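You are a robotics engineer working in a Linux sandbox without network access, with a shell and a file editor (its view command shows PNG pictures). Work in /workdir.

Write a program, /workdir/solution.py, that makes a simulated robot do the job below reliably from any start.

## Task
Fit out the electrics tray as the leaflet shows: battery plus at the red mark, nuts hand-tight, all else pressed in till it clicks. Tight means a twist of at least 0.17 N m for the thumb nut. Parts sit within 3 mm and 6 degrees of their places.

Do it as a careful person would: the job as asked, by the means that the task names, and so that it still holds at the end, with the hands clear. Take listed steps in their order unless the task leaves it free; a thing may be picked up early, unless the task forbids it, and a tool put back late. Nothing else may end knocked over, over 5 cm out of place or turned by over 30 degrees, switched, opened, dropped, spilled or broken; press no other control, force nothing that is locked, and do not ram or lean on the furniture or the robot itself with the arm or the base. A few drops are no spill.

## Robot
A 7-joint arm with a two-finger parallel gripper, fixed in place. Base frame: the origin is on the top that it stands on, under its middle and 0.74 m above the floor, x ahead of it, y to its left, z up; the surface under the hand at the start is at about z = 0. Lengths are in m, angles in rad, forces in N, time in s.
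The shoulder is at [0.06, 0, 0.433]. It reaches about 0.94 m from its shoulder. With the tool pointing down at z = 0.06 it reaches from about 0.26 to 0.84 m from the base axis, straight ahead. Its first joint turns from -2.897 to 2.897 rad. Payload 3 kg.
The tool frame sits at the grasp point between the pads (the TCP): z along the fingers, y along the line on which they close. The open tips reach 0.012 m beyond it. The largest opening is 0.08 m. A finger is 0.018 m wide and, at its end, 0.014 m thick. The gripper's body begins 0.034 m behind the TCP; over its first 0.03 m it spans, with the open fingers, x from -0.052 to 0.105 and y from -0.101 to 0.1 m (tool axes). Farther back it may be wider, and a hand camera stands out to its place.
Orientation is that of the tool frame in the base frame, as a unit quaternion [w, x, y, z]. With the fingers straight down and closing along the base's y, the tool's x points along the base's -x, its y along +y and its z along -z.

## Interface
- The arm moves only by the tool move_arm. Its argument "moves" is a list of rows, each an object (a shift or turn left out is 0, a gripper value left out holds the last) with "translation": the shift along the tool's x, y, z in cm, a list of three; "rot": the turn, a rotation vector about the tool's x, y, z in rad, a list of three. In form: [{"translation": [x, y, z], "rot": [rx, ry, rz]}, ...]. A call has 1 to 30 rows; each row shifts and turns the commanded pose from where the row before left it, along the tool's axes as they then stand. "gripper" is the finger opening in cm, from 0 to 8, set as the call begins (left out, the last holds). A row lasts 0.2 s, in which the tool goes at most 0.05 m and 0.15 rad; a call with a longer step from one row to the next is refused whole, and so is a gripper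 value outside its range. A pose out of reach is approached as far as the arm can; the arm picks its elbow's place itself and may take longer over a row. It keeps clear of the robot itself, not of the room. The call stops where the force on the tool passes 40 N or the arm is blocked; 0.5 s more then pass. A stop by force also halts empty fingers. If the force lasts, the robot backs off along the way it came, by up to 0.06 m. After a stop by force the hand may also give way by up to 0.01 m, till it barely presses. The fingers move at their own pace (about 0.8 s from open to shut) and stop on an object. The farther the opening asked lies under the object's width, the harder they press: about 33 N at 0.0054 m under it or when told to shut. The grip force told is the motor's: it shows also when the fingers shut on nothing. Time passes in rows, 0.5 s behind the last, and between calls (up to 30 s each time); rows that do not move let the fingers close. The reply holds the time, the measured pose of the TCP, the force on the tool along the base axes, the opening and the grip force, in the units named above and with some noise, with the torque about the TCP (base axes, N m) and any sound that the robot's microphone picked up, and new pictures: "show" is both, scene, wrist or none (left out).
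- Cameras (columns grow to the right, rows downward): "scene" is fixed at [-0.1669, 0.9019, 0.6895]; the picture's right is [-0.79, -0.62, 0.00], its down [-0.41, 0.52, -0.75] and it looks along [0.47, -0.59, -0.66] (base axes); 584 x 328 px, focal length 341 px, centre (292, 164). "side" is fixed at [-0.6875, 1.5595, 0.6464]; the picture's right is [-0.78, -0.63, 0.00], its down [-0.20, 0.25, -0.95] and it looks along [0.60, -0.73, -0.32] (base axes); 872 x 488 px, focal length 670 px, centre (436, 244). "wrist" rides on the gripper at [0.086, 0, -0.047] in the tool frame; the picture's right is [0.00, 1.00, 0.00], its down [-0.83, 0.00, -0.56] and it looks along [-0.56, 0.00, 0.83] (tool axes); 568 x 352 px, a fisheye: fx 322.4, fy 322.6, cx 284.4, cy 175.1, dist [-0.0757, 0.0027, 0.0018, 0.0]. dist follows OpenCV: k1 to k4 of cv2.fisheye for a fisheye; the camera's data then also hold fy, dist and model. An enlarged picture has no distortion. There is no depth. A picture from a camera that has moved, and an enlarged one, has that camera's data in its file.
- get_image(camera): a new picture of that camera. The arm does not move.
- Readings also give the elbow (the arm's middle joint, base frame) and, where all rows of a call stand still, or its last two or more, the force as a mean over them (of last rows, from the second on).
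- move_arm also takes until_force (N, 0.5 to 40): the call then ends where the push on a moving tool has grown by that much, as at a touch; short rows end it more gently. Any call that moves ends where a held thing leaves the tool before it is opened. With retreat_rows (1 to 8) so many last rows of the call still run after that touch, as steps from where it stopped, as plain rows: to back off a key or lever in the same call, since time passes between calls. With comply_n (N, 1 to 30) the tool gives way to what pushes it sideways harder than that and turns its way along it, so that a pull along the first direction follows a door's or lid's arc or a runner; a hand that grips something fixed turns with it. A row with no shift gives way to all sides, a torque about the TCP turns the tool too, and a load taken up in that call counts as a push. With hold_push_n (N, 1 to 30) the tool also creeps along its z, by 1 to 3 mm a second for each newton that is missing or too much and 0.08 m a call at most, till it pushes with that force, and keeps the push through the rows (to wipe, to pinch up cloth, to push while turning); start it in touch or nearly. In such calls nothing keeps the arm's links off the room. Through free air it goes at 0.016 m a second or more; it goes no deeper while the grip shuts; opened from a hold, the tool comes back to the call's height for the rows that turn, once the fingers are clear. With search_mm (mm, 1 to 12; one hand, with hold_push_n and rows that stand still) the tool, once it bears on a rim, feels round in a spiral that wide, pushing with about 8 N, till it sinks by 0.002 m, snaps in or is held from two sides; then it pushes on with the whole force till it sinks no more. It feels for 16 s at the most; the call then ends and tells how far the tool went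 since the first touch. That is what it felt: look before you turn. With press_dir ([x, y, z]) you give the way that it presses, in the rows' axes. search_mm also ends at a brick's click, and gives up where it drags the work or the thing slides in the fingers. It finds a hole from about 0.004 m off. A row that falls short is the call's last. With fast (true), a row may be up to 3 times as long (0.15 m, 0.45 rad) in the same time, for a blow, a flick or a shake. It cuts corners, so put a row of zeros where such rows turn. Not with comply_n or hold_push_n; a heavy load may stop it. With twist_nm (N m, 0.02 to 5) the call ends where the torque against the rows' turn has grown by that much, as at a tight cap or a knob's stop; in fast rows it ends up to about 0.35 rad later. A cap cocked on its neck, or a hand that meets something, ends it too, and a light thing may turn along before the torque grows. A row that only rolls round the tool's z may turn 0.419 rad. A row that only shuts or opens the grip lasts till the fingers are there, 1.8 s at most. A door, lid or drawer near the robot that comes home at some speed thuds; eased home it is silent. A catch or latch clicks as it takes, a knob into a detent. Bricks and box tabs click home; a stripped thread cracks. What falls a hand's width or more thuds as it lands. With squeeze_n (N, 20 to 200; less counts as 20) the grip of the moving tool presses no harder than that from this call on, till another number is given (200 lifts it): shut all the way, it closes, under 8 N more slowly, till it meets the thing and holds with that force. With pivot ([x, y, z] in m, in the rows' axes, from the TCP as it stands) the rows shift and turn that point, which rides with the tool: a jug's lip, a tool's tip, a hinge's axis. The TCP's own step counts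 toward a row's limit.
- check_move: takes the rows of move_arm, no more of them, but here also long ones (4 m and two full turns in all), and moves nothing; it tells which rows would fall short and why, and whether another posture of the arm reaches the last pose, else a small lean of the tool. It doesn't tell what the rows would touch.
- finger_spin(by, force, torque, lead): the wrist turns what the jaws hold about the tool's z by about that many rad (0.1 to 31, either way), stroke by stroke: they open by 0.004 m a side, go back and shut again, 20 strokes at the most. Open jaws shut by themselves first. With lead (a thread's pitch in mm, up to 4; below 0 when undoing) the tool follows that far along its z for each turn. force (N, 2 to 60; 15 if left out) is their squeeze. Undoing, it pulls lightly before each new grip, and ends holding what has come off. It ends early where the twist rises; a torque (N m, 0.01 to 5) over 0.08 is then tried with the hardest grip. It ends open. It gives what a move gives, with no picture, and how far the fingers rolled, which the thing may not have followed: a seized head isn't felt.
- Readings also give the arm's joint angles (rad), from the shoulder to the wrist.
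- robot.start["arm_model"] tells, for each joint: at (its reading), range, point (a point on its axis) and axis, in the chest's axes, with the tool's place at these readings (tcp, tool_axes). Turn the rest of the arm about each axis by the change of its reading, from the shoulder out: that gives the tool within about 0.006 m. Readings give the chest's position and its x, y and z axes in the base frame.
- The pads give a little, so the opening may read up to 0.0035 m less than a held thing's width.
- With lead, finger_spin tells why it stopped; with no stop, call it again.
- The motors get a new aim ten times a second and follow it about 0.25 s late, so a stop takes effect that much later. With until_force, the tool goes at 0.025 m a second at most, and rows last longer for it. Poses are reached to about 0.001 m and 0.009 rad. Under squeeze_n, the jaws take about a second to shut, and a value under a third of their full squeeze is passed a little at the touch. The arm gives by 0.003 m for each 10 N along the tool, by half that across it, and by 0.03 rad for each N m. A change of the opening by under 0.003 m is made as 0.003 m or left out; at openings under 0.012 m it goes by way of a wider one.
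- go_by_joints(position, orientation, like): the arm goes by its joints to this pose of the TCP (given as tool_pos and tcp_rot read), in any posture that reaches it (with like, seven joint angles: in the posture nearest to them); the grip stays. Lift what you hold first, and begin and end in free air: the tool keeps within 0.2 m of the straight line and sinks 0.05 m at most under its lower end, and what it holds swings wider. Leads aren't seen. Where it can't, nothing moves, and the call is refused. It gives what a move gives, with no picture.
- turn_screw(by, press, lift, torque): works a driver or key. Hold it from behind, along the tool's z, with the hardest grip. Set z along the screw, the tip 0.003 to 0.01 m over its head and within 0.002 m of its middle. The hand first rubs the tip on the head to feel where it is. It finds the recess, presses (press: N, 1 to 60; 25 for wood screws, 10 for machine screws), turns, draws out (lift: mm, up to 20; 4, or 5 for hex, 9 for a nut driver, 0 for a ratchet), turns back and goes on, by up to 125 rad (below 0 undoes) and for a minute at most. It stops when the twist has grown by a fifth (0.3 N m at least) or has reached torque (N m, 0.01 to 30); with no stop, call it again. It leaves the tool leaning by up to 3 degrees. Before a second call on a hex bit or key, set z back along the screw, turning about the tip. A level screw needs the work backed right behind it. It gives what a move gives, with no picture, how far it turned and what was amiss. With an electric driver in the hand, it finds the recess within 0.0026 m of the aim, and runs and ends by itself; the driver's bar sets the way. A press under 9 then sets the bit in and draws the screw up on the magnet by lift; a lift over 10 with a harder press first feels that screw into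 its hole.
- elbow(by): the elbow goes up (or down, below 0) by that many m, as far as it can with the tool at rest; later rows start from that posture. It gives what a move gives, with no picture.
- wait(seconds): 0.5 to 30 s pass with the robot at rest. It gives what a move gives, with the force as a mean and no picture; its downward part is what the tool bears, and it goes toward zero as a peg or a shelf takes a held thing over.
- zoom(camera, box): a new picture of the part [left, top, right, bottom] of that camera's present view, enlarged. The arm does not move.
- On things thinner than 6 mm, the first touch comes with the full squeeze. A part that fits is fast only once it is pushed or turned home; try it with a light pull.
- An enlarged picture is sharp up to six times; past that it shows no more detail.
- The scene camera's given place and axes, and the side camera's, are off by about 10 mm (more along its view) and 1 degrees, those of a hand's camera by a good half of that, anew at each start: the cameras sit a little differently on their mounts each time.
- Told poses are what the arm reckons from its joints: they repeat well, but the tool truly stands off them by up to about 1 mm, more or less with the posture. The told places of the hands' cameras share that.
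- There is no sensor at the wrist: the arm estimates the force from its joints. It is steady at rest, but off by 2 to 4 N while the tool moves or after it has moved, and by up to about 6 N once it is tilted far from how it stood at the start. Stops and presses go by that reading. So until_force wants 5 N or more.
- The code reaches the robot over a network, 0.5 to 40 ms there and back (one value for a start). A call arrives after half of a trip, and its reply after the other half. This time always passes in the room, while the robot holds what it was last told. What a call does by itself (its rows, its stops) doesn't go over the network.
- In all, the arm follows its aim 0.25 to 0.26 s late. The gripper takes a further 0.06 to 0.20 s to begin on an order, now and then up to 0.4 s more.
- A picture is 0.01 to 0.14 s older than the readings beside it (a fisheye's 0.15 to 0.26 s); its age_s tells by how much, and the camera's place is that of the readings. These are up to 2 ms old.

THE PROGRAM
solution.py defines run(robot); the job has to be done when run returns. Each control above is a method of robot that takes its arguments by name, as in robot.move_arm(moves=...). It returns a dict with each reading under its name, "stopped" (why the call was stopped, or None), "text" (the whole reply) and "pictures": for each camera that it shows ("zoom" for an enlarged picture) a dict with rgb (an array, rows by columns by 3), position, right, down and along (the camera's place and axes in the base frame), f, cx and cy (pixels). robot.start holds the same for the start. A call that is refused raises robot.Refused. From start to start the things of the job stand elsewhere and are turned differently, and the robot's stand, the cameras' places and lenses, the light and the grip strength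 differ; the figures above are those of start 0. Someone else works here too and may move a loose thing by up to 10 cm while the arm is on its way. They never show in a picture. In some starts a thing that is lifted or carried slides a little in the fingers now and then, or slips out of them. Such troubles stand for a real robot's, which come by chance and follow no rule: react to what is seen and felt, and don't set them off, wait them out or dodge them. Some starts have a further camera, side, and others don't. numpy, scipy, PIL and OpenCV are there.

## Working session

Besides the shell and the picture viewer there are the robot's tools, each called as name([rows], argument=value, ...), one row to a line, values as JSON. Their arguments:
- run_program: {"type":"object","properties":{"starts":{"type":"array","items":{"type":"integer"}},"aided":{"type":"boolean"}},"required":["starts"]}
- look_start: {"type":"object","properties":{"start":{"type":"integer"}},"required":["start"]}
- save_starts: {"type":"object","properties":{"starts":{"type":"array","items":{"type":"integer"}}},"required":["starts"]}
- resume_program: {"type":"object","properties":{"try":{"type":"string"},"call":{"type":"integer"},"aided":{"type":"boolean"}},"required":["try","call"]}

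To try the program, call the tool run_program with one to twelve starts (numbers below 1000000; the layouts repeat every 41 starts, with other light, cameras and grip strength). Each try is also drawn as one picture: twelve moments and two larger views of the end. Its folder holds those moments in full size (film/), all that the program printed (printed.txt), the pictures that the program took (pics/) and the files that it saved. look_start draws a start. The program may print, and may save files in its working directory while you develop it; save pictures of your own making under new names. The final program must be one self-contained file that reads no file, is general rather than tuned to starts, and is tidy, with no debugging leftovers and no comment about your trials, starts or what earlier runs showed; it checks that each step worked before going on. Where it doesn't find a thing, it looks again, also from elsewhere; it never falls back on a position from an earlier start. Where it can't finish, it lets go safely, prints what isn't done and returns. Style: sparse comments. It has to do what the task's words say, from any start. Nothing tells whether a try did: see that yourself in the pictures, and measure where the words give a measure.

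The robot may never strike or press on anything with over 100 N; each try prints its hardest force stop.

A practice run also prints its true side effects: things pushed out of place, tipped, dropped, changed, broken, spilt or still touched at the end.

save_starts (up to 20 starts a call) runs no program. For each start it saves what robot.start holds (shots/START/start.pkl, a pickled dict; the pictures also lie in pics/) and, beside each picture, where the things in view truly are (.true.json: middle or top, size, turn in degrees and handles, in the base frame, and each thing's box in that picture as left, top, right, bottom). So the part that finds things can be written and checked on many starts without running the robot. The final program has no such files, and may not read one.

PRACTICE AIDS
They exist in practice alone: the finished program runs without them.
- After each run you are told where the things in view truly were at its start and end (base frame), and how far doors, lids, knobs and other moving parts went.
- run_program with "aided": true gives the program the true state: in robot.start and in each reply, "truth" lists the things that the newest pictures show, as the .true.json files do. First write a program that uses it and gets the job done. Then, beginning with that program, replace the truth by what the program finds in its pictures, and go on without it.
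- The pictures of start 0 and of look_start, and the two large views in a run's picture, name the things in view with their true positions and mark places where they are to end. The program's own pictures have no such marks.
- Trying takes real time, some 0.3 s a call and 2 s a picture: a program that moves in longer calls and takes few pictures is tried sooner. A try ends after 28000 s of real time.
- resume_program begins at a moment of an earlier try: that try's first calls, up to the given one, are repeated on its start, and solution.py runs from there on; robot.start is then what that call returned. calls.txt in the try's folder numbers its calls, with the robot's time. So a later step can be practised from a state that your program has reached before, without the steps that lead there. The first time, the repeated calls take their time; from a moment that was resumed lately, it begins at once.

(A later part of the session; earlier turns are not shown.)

run_program(starts=[84,90,98,121,108,145,120,122,87,94], aided=true)

```text
start 84: the program ran to its end; ended at 2096 s after 1334 calls; force stops 0; side effects: none; picture: runs/046_start84/film.png
truly, at the start (base frame, m): scooter battery middle [0.735, 0.177, 0.056], turned -135.0 degrees; hold-down bar middle [0.686, 0.226, 0.022], turned -135.0 degrees; five amp fuse middle [0.357, -0.296, 0.003], turned 141.0 degrees; ten amp fuse middle [0.337, -0.101, 0.012], turned -81.0 degrees; fifteen amp fuse middle [0.281, -0.196, 0.012], turned 135.0 degrees; ten amp fuse middle [0.361, -0.162, 0.012], turned 146.0 degrees; twenty amp fuse middle [0.353, -0.075, 0.012], turned -64.0 degrees; thirty amp fuse middle [0.259, -0.165, 0.012], turned 19.0 degrees; thumb nut middle [0.683, 0.325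, 0.017], turned 124.0 degrees; thumb nut middle [0.559, 0.233, 0.017], turned 95.0 degrees; terminal cap middle [0.578, 0.373, 0.008], turned 0.0 degrees; terminal cap middle [0.663, 0.258, 0.017], turned -117.0 degrees; square relay middle [0.619, -0.061, 0.012], turned 126.0 degrees; square relay middle [0.325, -0.149, 0.028], turned -135.0 degrees; ignition unit middle [0.407, -0.159, 0.036], turned -135.0 degrees; finned regulator middle [0.339, -0.226, 0.028], turned -135.0 degrees
truly, at the end (base frame, m): scooter battery middle [0.544, 0.058, 0.072], turned -135.0 degrees; hold-down bar middle [0.55, 0.052, 0.116], turned -135.0 degrees; five amp fuse middle [0.513, 0.177, 0.034], turned -135.0 degrees; ten amp fuse middle [0.471, 0.135, 0.034], turned 45.0 degrees; fifteen amp fuse middle [0.485, 0.149, 0.034], turned 45.0 degrees; ten amp fuse middle [0.499, 0.163, 0.034], turned -134.0 degrees; twenty amp fuse middle [0.457, 0.121, 0.034], turned 45.0 degrees; thirty amp fuse middle [0.443, 0.107, 0.034], turned 44.0 degrees; thumb nut middle [0.5, 0.002, 0.121], turned -150.0 degrees; thumb nut middle [0.6, 0.101, 0.121], turned 128.0 degrees; terminal cap middle [0.565, 0.093, 0.119], turned -94.0 degrees; terminal cap middle [0.509, 0.036, 0.119], turned -160.0 degrees; square relay middle [0.545, 0.135, 0.044], turned 45.0 degrees; square relay middle [0.499, 0.089, 0.044], turned 45.0 degrees; ignition unit middle [0.445, -0.041, 0.052], turned -135.0 degrees; finned regulator middle [0.375, 0.028, 0.044], turned -135.0 degrees
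SEGMENT 3
Stopped: a step could not be finished
Not done: fuse cover
robot 2096 s, real 2334 s, cpu 154 s, calls 1332

start 90: the program ran to its end; ended at 1957 s after 1273 calls; force stops 0; side effects: none; picture: runs/046_start90/film.png
truly, at the start (base frame, m): scooter battery middle [0.395, 0.545, 0.056], turned -90.0 degrees; hold-down bar middle [0.306, 0.613, 0.015], turned -116.0 degrees; five amp fuse middle [0.31, -0.064, 0.012], turned -165.0 degrees; ten amp fuse middle [0.275, 0.1, 0.018], turned -90.0 degrees; fifteen amp fuse middle [0.333, -0.038, 0.012], turned 71.0 degrees; ten amp fuse middle [0.275, 0.038, 0.018], turned -90.0 degrees; twenty amp fuse middle [0.394, -0.124, 0.003], turned 16.0 degrees; thirty amp fuse middle [0.31, -0.013, 0.012], turned -99.0 degrees; thumb nut middle [0.226, 0.628, 0.017], turned 86.0 degrees; thumb nut middle [0.306, 0.472, 0.017], turned 48.0 degrees; terminal cap middle [0.028, 0.601, 0.008], turned -173.0 degrees; terminal cap middle [0.215, 0.446, 0.017], turned 89.0 degrees; square relay middle [0.4, 0.09, 0.028], turned 90.0 degrees; square relay middle [0.335, 0.025, 0.028], turned -90.0 degrees; ignition unit middle [0.48, 0.23, 0.012], turned 80.0 degrees; finned regulator middle [0.4, 0.014, 0.028], turned -13.0 degrees
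truly, at the end (base frame, m): scooter battery middle [0.343, 0.325, 0.072], turned -91.0 degrees; hold-down bar middle [0.351, 0.324, 0.116], turned -90.0 degrees; five amp fuse middle [0.237, 0.388, 0.034], turned 90.0 degrees; ten amp fuse middle [0.237, 0.368, 0.034], turned -91.0 degrees; fifteen amp fuse middle [0.237, 0.348, 0.034], turned 89.0 degrees; ten amp fuse middle [0.237, 0.328, 0.034], turned 92.0 degrees; twenty amp fuse middle [0.237, 0.308, 0.034], turned -89.0 degrees; thirty amp fuse middle [0.237, 0.288, 0.034], turned -89.0 degrees; thumb nut middle [0.352, 0.255, 0.121], turned 109.0 degrees; thumb nut middle [0.352, 0.395, 0.121], turned -4.0 degrees; terminal cap middle [0.334, 0.365, 0.119], turned 112.0 degrees; terminal cap middle [0.333, 0.285, 0.119], turned -167.0 degrees; square relay middle [0.289, 0.38, 0.044], turned 90.0 degrees; square relay middle [0.289, 0.315, 0.044], turned -90.0 degrees; ignition unit middle [0.343, 0.185, 0.052], turned 90.0 degrees; finned regulator middle [0.245, 0.185, 0.044], turned 90.0 degrees
SEGMENT 3
Setback: the arm found no way to a place
Stopped: a step could not be finished
Not done: fuse cover
robot 1957 s, real 2340 s, cpu 175 s, calls 1187

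start 98: the program ran to its end; ended at 2201 s after 1286 calls; force stops 0; side effects: none; picture: runs/046_start98/film.png
truly, at the start (base frame, m): scooter battery middle [0.395, 0.445, 0.056], turned -90.0 degrees; hold-down bar middle [0.325, 0.445, 0.022], turned -90.0 degrees; five amp fuse middle [0.275, -0.093, 0.018], turned -90.0 degrees; ten amp fuse middle [0.297, -0.051, 0.012], turned 136.0 degrees; fifteen amp fuse middle [0.327, -0.108, 0.012], turned 40.0 degrees; ten amp fuse middle [0.28, -0.211, 0.003], turned -76.0 degrees; twenty amp fuse middle [0.275, -0.031, 0.018], turned -90.0 degrees; thirty amp fuse middle [0.337, -0.078, 0.012], turned -103.0 degrees; thumb nut middle [0.239, 0.488, 0.017], turned 90.0 degrees; thumb nut middle [0.27, 0.405, 0.017], turned -90.0 degrees; terminal cap middle [0.202, 0.521, 0.017], turned 11.0 degrees; terminal cap middle [0.393, 0.555, 0.008], turned -2.0 degrees; square relay middle [0.441, -0.026, 0.03], turned -180.0 degrees; square relay middle [0.402, -0.186, 0.019], turned -43.0 degrees; ignition unit middle [0.483, 0.023, 0.012], turned -18.0 degrees; finned regulator middle [0.4, -0.12, 0.028], turned -90.0 degrees
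truly, at the end (base frame, m): scooter battery middle [0.344, 0.225, 0.072], turned -90.0 degrees; hold-down bar middle [0.352, 0.224, 0.116], turned -91.0 degrees; five amp fuse middle [0.237, 0.288, 0.034], turned -89.0 degrees; ten amp fuse middle [0.237, 0.228, 0.034], turned 90.0 degrees; fifteen amp fuse middle [0.237, 0.248, 0.034], turned 90.0 degrees; ten amp fuse middle [0.237, 0.268, 0.034], turned -90.0 degrees; twenty amp fuse middle [0.237, 0.208, 0.034], turned -90.0 degrees; thirty amp fuse middle [0.237, 0.188, 0.034], turned 90.0 degrees; thumb nut middle [0.352, 0.155, 0.121], turned 94.0 degrees; thumb nut middle [0.352, 0.295, 0.121], turned -159.0 degrees; terminal cap middle [0.334, 0.265, 0.119], turned 175.0 degrees; terminal cap middle [0.334, 0.185, 0.119], turned -4.0 degrees; square relay middle [0.29, 0.28, 0.044], turned 91.0 degrees; square relay middle [0.289, 0.215, 0.044], turned 90.0 degrees; ignition unit middle [0.343, 0.085, 0.052], turned -90.0 degrees; finned regulator middle [0.245, 0.085, 0.044], turned 90.0 degrees
SEGMENT 3
Stopped: a step could not be finished
Not done: fuse cover
robot 2201 s, real 2650 s, cpu 183 s, calls 1283

start 121: the program ran to its end; ended at 2020 s after 1460 calls; force stops 2, the hardest at 40 N; side effects: none; picture: runs/046_start121/film.png
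truly, at the start (base frame, m): scooter battery middle [0.395, 0.545, 0.056], turned -90.0 degrees; hold-down bar middle [0.325, 0.545, 0.022], turned -90.0 degrees; five amp fuse middle [0.303, -0.082, 0.012], turned -90.0 degrees; ten amp fuse middle [0.214, 0.112, 0.012], turned -123.0 degrees; fifteen amp fuse middle [0.338, -0.041, 0.012], turned 8.0 degrees; ten amp fuse middle [0.296, 0.021, 0.012], turned 135.0 degrees; twenty amp fuse middle [0.38, 0.043, 0.012], turned 109.0 degrees; thirty amp fuse middle [0.275, -0.024, 0.018], turned -90.0 degrees; thumb nut middle [0.267, 0.578, 0.017], turned 55.0 degrees; thumb nut middle [0.253, 0.517, 0.017], turned 0.0 degrees; terminal cap middle [0.181, 0.604, 0.017], turned 156.0 degrees; terminal cap middle [0.464, 0.509, 0.008], turned -108.0 degrees; square relay middle [0.335, 0.09, 0.028], turned -90.0 degrees; square relay middle [0.335, 0.025, 0.028], turned -90.0 degrees; ignition unit middle [0.422, 0.098, 0.036], turned -60.0 degrees; finned regulator middle [0.4, -0.02, 0.028], turned -90.0 degrees
truly, at the end (base frame, m): scooter battery middle [0.105, 0.48, 0.047], turned 90.0 degrees; hold-down bar middle [0.326, 0.545, 0.022], turned -90.0 degrees; five amp fuse middle [0.237, 0.388, 0.035], turned 90.0 degrees; ten amp fuse middle [0.237, 0.328, 0.034], turned 90.0 degrees; fifteen amp fuse middle [0.237, 0.348, 0.035], turned 90.0 degrees; ten amp fuse middle [0.237, 0.368, 0.034], turned 90.0 degrees; twenty amp fuse middle [0.237, 0.308, 0.034], turned -90.0 degrees; thirty amp fuse middle [0.237, 0.288, 0.034], turned 90.0 degrees; thumb nut middle [0.268, 0.578, 0.017], turned 55.0 degrees; thumb nut middle [0.254, 0.517, 0.017], turned 0.0 degrees; terminal cap middle [0.182, 0.604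, 0.017], turned 156.0 degrees; terminal cap middle [0.457, 0.518, 0.008], turned -79.0 degrees; square relay middle [0.335, 0.09, 0.028], turned -90.0 degrees; square relay middle [0.335, 0.025, 0.028], turned -90.0 degrees; ignition unit middle [0.422, 0.098, 0.036], turned -60.0 degrees; finned regulator middle [0.4, -0.02, 0.028], turned -90.0 degrees
SEGMENT 3
Setback: the fingers missed the 20 A fuse
Setback: the fingers missed the fuse cover
Setback: the fuse cover slipped from the fingers
Setback: the arm found no way to a place
Stopped: a step could not be finished
Not done: fuse cover, relay, relay, flasher, regulator, ignition unit, battery, bar, thumb nut, thumb nut, red cap, black cap, the nuts are not tight
robot 2020 s, real 2232 s, cpu 229 s, calls 1350

start 108: the program ran to its end; ended at 2597 s after 1742 calls; force stops 0; side effects: none; picture: runs/046_start108/film.png
truly, at the start (base frame, m): scooter battery middle [0.765, 0.249, 0.056], turned -141.0 degrees; hold-down bar middle [0.701, 0.298, 0.02], turned -150.0 degrees; five amp fuse middle [0.205, -0.191, 0.007], turned -135.0 degrees; ten amp fuse middle [0.301, -0.018, 0.018], turned -135.0 degrees; fifteen amp fuse middle [0.358, -0.275, 0.003], turned -22.0 degrees; ten amp fuse middle [0.257, -0.062, 0.018], turned -135.0 degrees; twenty amp fuse middle [0.236, -0.107, 0.012], turned 128.0 degrees; thirty amp fuse middle [0.213, -0.105, 0.018], turned -135.0 degrees; thumb nut middle [0.666, 0.401, 0.012], turned -45.0 degrees; thumb nut middle [0.583, 0.272, 0.017], turned -135.0 degrees; terminal cap middle [0.704, 0.434, 0.008], turned -157.0 degrees; terminal cap middle [0.552, 0.327, 0.017], turned 149.0 degrees; square relay middle [0.511, -0.077, 0.012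], turned -49.0 degrees; square relay middle [0.29, -0.113, 0.028], turned -135.0 degrees; ignition unit middle [0.574, -0.026, 0.012], turned -47.0 degrees; finned regulator middle [0.276, -0.226, 0.028], turned -9.0 degrees
truly, at the end (base frame, m): scooter battery middle [0.765, 0.249, 0.056], turned -141.0 degrees; hold-down bar middle [0.702, 0.298, 0.02], turned -150.0 degrees; five amp fuse middle [0.478, 0.213, 0.034], turned -136.0 degrees; ten amp fuse middle [0.435, 0.17, 0.034], turned -136.0 degrees; fifteen amp fuse middle [0.407, 0.142, 0.034], turned -135.0 degrees; ten amp fuse middle [0.463, 0.199, 0.034], turned 45.0 degrees; twenty amp fuse middle [0.421, 0.156, 0.034], turned 46.0 degrees; thirty amp fuse middle [0.213, -0.105, 0.018], turned -135.0 degrees; thumb nut middle [0.666, 0.401, 0.012], turned -45.0 degrees; thumb nut middle [0.584, 0.272, 0.017], turned -135.0 degrees; terminal cap middle [0.704, 0.434, 0.008], turned -157.0 degrees; terminal cap middle [0.552, 0.327, 0.017], turned 149.0 degrees; square relay middle [0.511, -0.077, 0.012], turned -49.0 degrees; square relay middle [0.29, -0.113, 0.028], turned -135.0 degrees; ignition unit middle [0.574, -0.026, 0.012], turned -47.0 degrees; finned regulator middle [0.277, -0.226, 0.028], turned -9.0 degrees
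SEGMENT 3
Setback: the fingers missed the 15 A fuse
Setback: the fingers missed the 5 A fuse
Stopped: a step could not be finished
Not done: 15 A fuse, fuse cover, relay, relay, flasher, regulator, ignition unit, battery, bar, thumb nut, thumb nut, red cap, black cap, the nuts are not tight
robot 2597 s, real 2580 s, cpu 364 s, calls 1739

start 145: the program ran to its end; ended at 2201 s after 1315 calls; force stops 1, the hardest at 40 N; side effects: none; picture: runs/046_start145/film.png
truly, at the start (base frame, m): scooter battery middle [0.735, 0.177, 0.056], turned -135.0 degrees; hold-down bar middle [0.685, 0.206, 0.022], turned -137.0 degrees; five amp fuse middle [0.277, -0.143, 0.012], turned 2.0 degrees; ten amp fuse middle [0.337, -0.025, 0.012], turned 134.0 degrees; fifteen amp fuse middle [0.302, -0.168, 0.012], turned 43.0 degrees; ten amp fuse middle [0.251, -0.221, 0.012], turned -147.0 degrees; twenty amp fuse middle [0.294, -0.271, 0.007], turned -136.0 degrees; thirty amp fuse middle [0.283, -0.245, 0.012], turned -98.0 degrees; thumb nut middle [0.656, 0.297, 0.017], turned 83.0 degrees; thumb nut middle [0.56, 0.246, 0.017], turned 133.0 degrees; terminal cap middle [0.757, 0.367, 0.008], turned 6.0 degrees; terminal cap middle [0.815, 0.273, 0.008], turned -110.0 degrees; square relay middle [0.507, -0.152, 0.012], turned 92.0 degrees; square relay middle [0.403, -0.187, 0.028], turned 177.0 degrees; ignition unit middle [0.584, -0.087, 0.012], turned 87.0 degrees; finned regulator middle [0.339, -0.226, 0.028], turned -135.0 degrees
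truly, at the end (base frame, m): scooter battery middle [0.544, 0.058, 0.072], turned -135.0 degrees; hold-down bar middle [0.55, 0.052, 0.116], turned -135.0 degrees; five amp fuse middle [0.513, 0.177, 0.034], turned 43.0 degrees; ten amp fuse middle [0.471, 0.134, 0.035], turned 44.0 degrees; fifteen amp fuse middle [0.485, 0.149, 0.034], turned -134.0 degrees; ten amp fuse middle [0.499, 0.163, 0.034], turned -134.0 degrees; twenty amp fuse middle [0.457, 0.12, 0.034], turned -134.0 degrees; thirty amp fuse middle [0.442, 0.106, 0.034], turned -135.0 degrees; thumb nut middle [0.5, 0.001, 0.121], turned -24.0 degrees; thumb nut middle [0.599, 0.1, 0.121], turned 27.0 degrees; terminal cap middle [0.565, 0.093, 0.119], turned 90.0 degrees; terminal cap middle [0.509, 0.036, 0.119], turned 58.0 degrees; square relay middle [0.544, 0.134, 0.044], turned 45.0 degrees; square relay middle [0.498, 0.089, 0.044], turned -135.0 degrees; ignition unit middle [0.444, -0.042, 0.052], turned -136.0 degrees; finned regulator middle [0.375, 0.028, 0.044], turned -135.0 degrees
SEGMENT 3
Setback: the fingers met something beside the 15 A fuse
Setback: the fingers met something beside the black cap
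The tray is fitted out.
robot 2201 s, real 2490 s, cpu 185 s, calls 1312

start 120: the program ran to its end; ended at 3490 s after 2628 calls; force stops 6, the hardest at 40 N; side effects: none; picture: runs/046_start120/film.png
truly, at the start (base frame, m): scooter battery middle [0.395, 0.445, 0.056], turned -90.0 degrees; hold-down bar middle [0.325, 0.445, 0.022], turned -90.0 degrees; five amp fuse middle [0.296, -0.048, 0.012], turned -62.0 degrees; ten amp fuse middle [0.373, -0.179, 0.012], turned -90.0 degrees; fifteen amp fuse middle [0.325, -0.206, 0.003], turned -123.0 degrees; ten amp fuse middle [0.275, -0.062, 0.018], turned -90.0 degrees; twenty amp fuse middle [0.138, 0.266, 0.003], turned 119.0 degrees; thirty amp fuse middle [0.304, 0.004, 0.012], turned 166.0 degrees; thumb nut middle [0.254, 0.534, 0.017], turned 53.0 degrees; thumb nut middle [0.284, 0.424, 0.017], turned -153.0 degrees; terminal cap middle [0.205, 0.585, 0.008], turned 27.0 degrees; terminal cap middle [0.224, 0.349, 0.017], turned 172.0 degrees; square relay middle [0.408, -0.026, 0.028], turned -97.0 degrees; square relay middle [0.273, -0.191, 0.018], turned -49.0 degrees; ignition unit middle [0.475, 0.119, 0.012], turned 80.0 degrees; finned regulator middle [0.412, -0.207, 0.02], turned 165.0 degrees
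truly, at the end (base frame, m): scooter battery middle [0.395, 0.445, 0.056], turned -90.0 degrees; hold-down bar middle [0.325, 0.445, 0.022], turned -90.0 degrees; five amp fuse middle [0.237, 0.288, 0.034], turned -90.0 degrees; ten amp fuse middle [0.237, 0.268, 0.034], turned -90.0 degrees; fifteen amp fuse middle [0.237, 0.248, 0.034], turned 90.0 degrees; ten amp fuse middle [0.237, 0.228, 0.034], turned 90.0 degrees; twenty amp fuse middle [0.237, 0.208, 0.034], turned 90.0 degrees; thirty amp fuse middle [0.208, 0.406, 0.012], turned -23.0 degrees; thumb nut middle [0.254, 0.534, 0.017], turned 53.0 degrees; thumb nut middle [0.284, 0.424, 0.017], turned -153.0 degrees; terminal cap middle [0.205, 0.585, 0.008], turned 27.0 degrees; terminal cap middle [0.224, 0.349, 0.017], turned 172.0 degrees; square relay middle [0.408, -0.026, 0.028], turned -97.0 degrees; square relay middle [0.274, -0.195, 0.017], turned -51.0 degrees; ignition unit middle [0.475, 0.119, 0.012], turned 80.0 degrees; finned regulator middle [0.412, -0.207, 0.02], turned 165.0 degrees
SEGMENT 3
Setback: the arm found no way to a place
Setback: the arm was stopped on its way
Setback: the fingers missed the 30 A fuse
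robot 3490 s, real 4245 s, cpu 356 s, calls 2486

start 122: the program ran to its end; ended at 1995 s after 1216 calls; force stops 9, the hardest at 51 N; side effects: none; picture: runs/046_start122/film.png
truly, at the start (base frame, m): scooter battery middle [0.395, 0.445, 0.056], turned -90.0 degrees; hold-down bar middle [0.355, 0.472, 0.016], turned 88.0 degrees; five amp fuse middle [0.272, -0.015, 0.02], turned 29.0 degrees; ten amp fuse middle [0.419, -0.071, 0.012], turned 126.0 degrees; fifteen amp fuse middle [0.298, -0.182, 0.012], turned -89.0 degrees; ten amp fuse middle [0.398, -0.043, 0.02], turned -169.0 degrees; twenty amp fuse middle [0.318, -0.11, 0.012], turned -94.0 degrees; thirty amp fuse middle [0.3, -0.121, 0.012], turned 0.0 degrees; thumb nut middle [0.25, 0.488, 0.017], turned 19.0 degrees; thumb nut middle [0.229, 0.416, 0.017], turned 90.0 degrees; terminal cap middle [0.147, 0.542, 0.008], turned 78.0 degrees; terminal cap middle [0.185, 0.396, 0.017], turned -40.0 degrees; square relay middle [0.462, 0.025, 0.012], turned -177.0 degrees; square relay middle [0.335, -0.075, 0.028], turned -90.0 degrees; ignition unit middle [0.481, -0.04, 0.012], turned -101.0 degrees; finned regulator middle [0.417, -0.15, 0.028], turned -151.0 degrees
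truly, at the end (base frame, m): scooter battery middle [0.316, 0.267, 0.072], turned -77.0 degrees; hold-down bar middle [0.325, 0.268, 0.116], turned -78.0 degrees; five amp fuse middle [0.198, 0.305, 0.034], turned 103.0 degrees; ten amp fuse middle [0.203, 0.285, 0.034], turned -79.0 degrees; fifteen amp fuse middle [0.207, 0.266, 0.034], turned 103.0 degrees; ten amp fuse middle [0.211, 0.246, 0.034], turned -79.0 degrees; twenty amp fuse middle [0.216, 0.227, 0.034], turned -77.0 degrees; thirty amp fuse middle [0.22, 0.207, 0.034], turned -77.0 degrees; thumb nut middle [0.34, 0.2, 0.121], turned 10.0 degrees; thumb nut middle [0.309, 0.336, 0.121], turned 59.0 degrees; terminal cap middle [0.298, 0.303, 0.119], turned 166.0 degrees; terminal cap middle [0.315, 0.225, 0.119], turned 2.0 degrees; square relay middle [0.251, 0.308, 0.044], turned 102.0 degrees; square relay middle [0.265, 0.245, 0.044], turned -78.0 degrees; ignition unit middle [0.346, 0.13, 0.052], turned -77.0 degrees; finned regulator middle [0.25, 0.108, 0.044], turned -77.0 degrees
SEGMENT 3
Setback: there is no room over the battery
Setback: there is no clear way to a place
Setback: the arm was stopped on its way
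Setback: the battery slipped from the fingers
Setback: the battery was not found
Stopped: a step could not be finished
Not done: battery
robot 1995 s, real 2433 s, cpu 282 s, calls 1215

start 87: the program ran to its end; ended at 2028 s after 1291 calls; force stops 0; side effects: none; picture: runs/046_start87/film.png
truly, at the start (base frame, m): scooter battery middle [0.395, 0.645, 0.056], turned -90.0 degrees; hold-down bar middle [0.325, 0.645, 0.022], turned -90.0 degrees; five amp fuse middle [0.305, 0.083, 0.012], turned -7.0 degrees; ten amp fuse middle [0.305, 0.122, 0.012], turned -177.0 degrees; fifteen amp fuse middle [0.275, 0.045, 0.018], turned -90.0 degrees; ten amp fuse middle [0.275, 0.138, 0.018], turned -90.0 degrees; twenty amp fuse middle [0.362, 0.083, 0.012], turned -8.0 degrees; thirty amp fuse middle [0.353, 0.012, 0.007], turned -90.0 degrees; thumb nut middle [0.223, 0.726, 0.017], turned 176.0 degrees; thumb nut middle [0.246, 0.604, 0.017], turned 89.0 degrees; terminal cap middle [0.225, 0.807, 0.008], turned -158.0 degrees; terminal cap middle [0.235, 0.561, 0.017], turned -91.0 degrees; square relay middle [0.475, 0.192, 0.012], turned -81.0 degrees; square relay middle [0.335, 0.125, 0.028], turned -90.0 degrees; ignition unit middle [0.4, 0.175, 0.036], turned -90.0 degrees; finned regulator middle [0.4, 0.08, 0.028], turned -90.0 degrees
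truly, at the end (base frame, m): scooter battery middle [0.344, 0.426, 0.072], turned -90.0 degrees; hold-down bar middle [0.352, 0.425, 0.116], turned -90.0 degrees; five amp fuse middle [0.238, 0.489, 0.034], turned -90.0 degrees; ten amp fuse middle [0.238, 0.469, 0.034], turned -89.0 degrees; fifteen amp fuse middle [0.238, 0.449, 0.034], turned -92.0 degrees; ten amp fuse middle [0.237, 0.429, 0.034], turned -90.0 degrees; twenty amp fuse middle [0.237, 0.409, 0.034], turned -90.0 degrees; thirty amp fuse middle [0.237, 0.389, 0.034], turned 89.0 degrees; thumb nut middle [0.352, 0.356, 0.121], turned 157.0 degrees; thumb nut middle [0.353, 0.496, 0.121], turned -18.0 degrees; terminal cap middle [0.334, 0.466, 0.119], turned -91.0 degrees; terminal cap middle [0.334, 0.386, 0.119], turned 170.0 degrees; square relay middle [0.29, 0.481, 0.044], turned -90.0 degrees; square relay middle [0.289, 0.416, 0.044], turned -90.0 degrees; ignition unit middle [0.343, 0.286, 0.052], turned -89.0 degrees; finned regulator middle [0.245, 0.286, 0.044], turned -90.0 degrees
SEGMENT 3
Setback: the fingers missed the 30 A fuse
Stopped: a step could not be finished
Not done: fuse cover
robot 2028 s, real 2422 s, cpu 153 s, calls 1291

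start 94: the program ran to its end; ended at 2418 s after 1525 calls; force stops 0; side effects: none; picture: runs/046_start94/film.png
truly, at the start (base frame, m): scooter battery middle [0.665, 0.106, 0.056], turned -135.0 degrees; hold-down bar middle [0.615, 0.155, 0.022], turned -135.0 degrees; five amp fuse middle [0.239, -0.31, 0.012], turned -76.0 degrees; ten amp fuse middle [0.228, -0.2, 0.012], turned -138.0 degrees; fifteen amp fuse middle [0.234, -0.244, 0.012], turned 75.0 degrees; ten amp fuse middle [0.239, -0.397, 0.003], turned 11.0 degrees; twenty amp fuse middle [0.244, -0.176, 0.012], turned -140.0 degrees; thirty amp fuse middle [0.237, -0.122, 0.012], turned -142.0 degrees; thumb nut middle [0.619, 0.259, 0.017], turned 6.0 degrees; thumb nut middle [0.535, 0.21, 0.017], turned 10.0 degrees; terminal cap middle [0.654, 0.346, 0.008], turned -126.0 degrees; terminal cap middle [0.424, 0.216, 0.008], turned -126.0 degrees; square relay middle [0.3, -0.173, 0.028], turned -135.0 degrees; square relay middle [0.255, -0.219, 0.028], turned -135.0 degrees; ignition unit middle [0.478, -0.204, 0.012], turned 161.0 degrees; finned regulator middle [0.291, -0.271, 0.028], turned -43.0 degrees
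truly, at the end (base frame, m): scooter battery middle [0.473, -0.013, 0.072], turned -135.0 degrees; hold-down bar middle [0.479, -0.02, 0.116], turned 45.0 degrees; five amp fuse middle [0.443, 0.106, 0.034], turned 45.0 degrees; ten amp fuse middle [0.4, 0.064, 0.034], turned 45.0 degrees; fifteen amp fuse middle [0.414, 0.078, 0.034], turned 45.0 degrees; ten amp fuse middle [0.428, 0.092, 0.034], turned 45.0 degrees; twenty amp fuse middle [0.386, 0.05, 0.034], turned 44.0 degrees; thirty amp fuse middle [0.372, 0.036, 0.034], turned 45.0 degrees; thumb nut middle [0.429, -0.069, 0.121], turned -20.0 degrees; thumb nut middle [0.529, 0.03, 0.121], turned 21.0 degrees; terminal cap middle [0.495, 0.022, 0.119], turned 61.0 degrees; terminal cap middle [0.438, -0.035, 0.119], turned -148.0 degrees; square relay middle [0.474, 0.064, 0.044], turned 45.0 degrees; square relay middle [0.428, 0.018, 0.044], turned 45.0 degrees; ignition unit middle [0.374, -0.112, 0.052], turned 45.0 degrees; finned regulator middle [0.304, -0.043, 0.044], turned -135.0 degrees
SEGMENT 3
Setback: the arm found no way to a place
Setback: there is no clear way to a place
Stopped: a step could not be finished
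Not done: fuse cover
robot 2418 s, real 3002 s, cpu 303 s, calls 1412
```

```bash
cd /workdir; ls runs | tail -15; wc -l src/*; cat dev/g.sh; cat dev/lg.sh; cat dev/f.sh
```

```text
044_start80
044_start81
044_start86
045_start12
045_start3
046_start108
046_start120
046_start121
046_start122
046_start145
046_start84
046_start87
046_start90
046_start94
046_start98
   178 src/10_geometry.py
   238 src/20_arm.py
   384 src/30_seeing.py
   147 src/40_bench.py
   134 src/45_parts.py
   183 src/47_search.py
   305 src/50_station.py
   144 src/60_planning.py
   511 src/62_planner.py
   202 src/70_lookout.py
   556 src/80_fitter.py
    12 src/90_run.py
  2994 total
#!/bin/bash
/workdir/dev/f.sh "$@" | grep -v -E 'refused|play _|hunt <|Trouble the arm was stopped|ending <|next_step <' | sed -E 's/v[0-9]+ //g; s/ \([0-9]+s cpu\)//; s/ tilt [0-9]+\/[0-9]+//; s/ F \[[^]]*\] w0.0 \[.*left the tool.*/ DROP/' | cut -c1-130
#!/bin/bash
# lg.sh run [from call] [to call]: compact log
awk -v a=${2:-0} -v b=${3:-99999} '$1+0>=a && $1+0<=b' /workdir/runs/$1/log.txt | python3 -c "
import sys,re
last=None;view=''
for l in sys.stdin:
    l=l.rstrip()
    m=re.match(r'\s*(\d+)\s+(\d+) (.*)',l)
    if not m: print(l); continue
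    n,t,r=m.groups(); s=r.strip()
    if s.startswith('view'): view+='v'+s.split()[1]+' '; continue
    if s.startswith(('seek','release','= True','finish','pick ','recover')) and not (s.startswith('seek') and int(n)>70): continue
    r=re.sub(r'\s+',' ',r).replace('[ ','[').replace(' ]',']').replace('. ',' ').replace('.]',']').replace('stopped in row ','r').replace('[0 0 1] ','')
    r=re.sub(r'z\[([-\d.]+), ([-\d.]+), ([-\d.]+)\] ',lambda m:'' if float(m[3])>0.995 else 'z%s,%s,%s '%m.groups(),r)
    r=re.sub(r'next_step <[^>]*> \[[^\]]*\] =','next',r); r=re.sub(r'locate <[^>]*> _ =','locate',r); r=re.sub(r'^ ?(insert|park|set_down) \S+ \S+ \S+/\S+',r'\1',r); r=re.sub(r'descend \[[^\]]*\]/\S+','descend',r); r=re.sub(r'drive \[[^\]]*\]/\S+ \[[^\]]*\]','drive',r); r=r.replace('Find(','(').replace('Plan(','(')
    if r==last: continue
    last=r; print(n,view+r.strip()[:190]); view=''
"
#!/bin/bash
/workdir/dev/lg.sh "$@" | grep -v -E 'descend.* = -?[01]\.|sighted.* True|move \[.*UF.\]$|free_spot|^[0-9]+ (insert|park|set_down)|in_hand|inspect'
```

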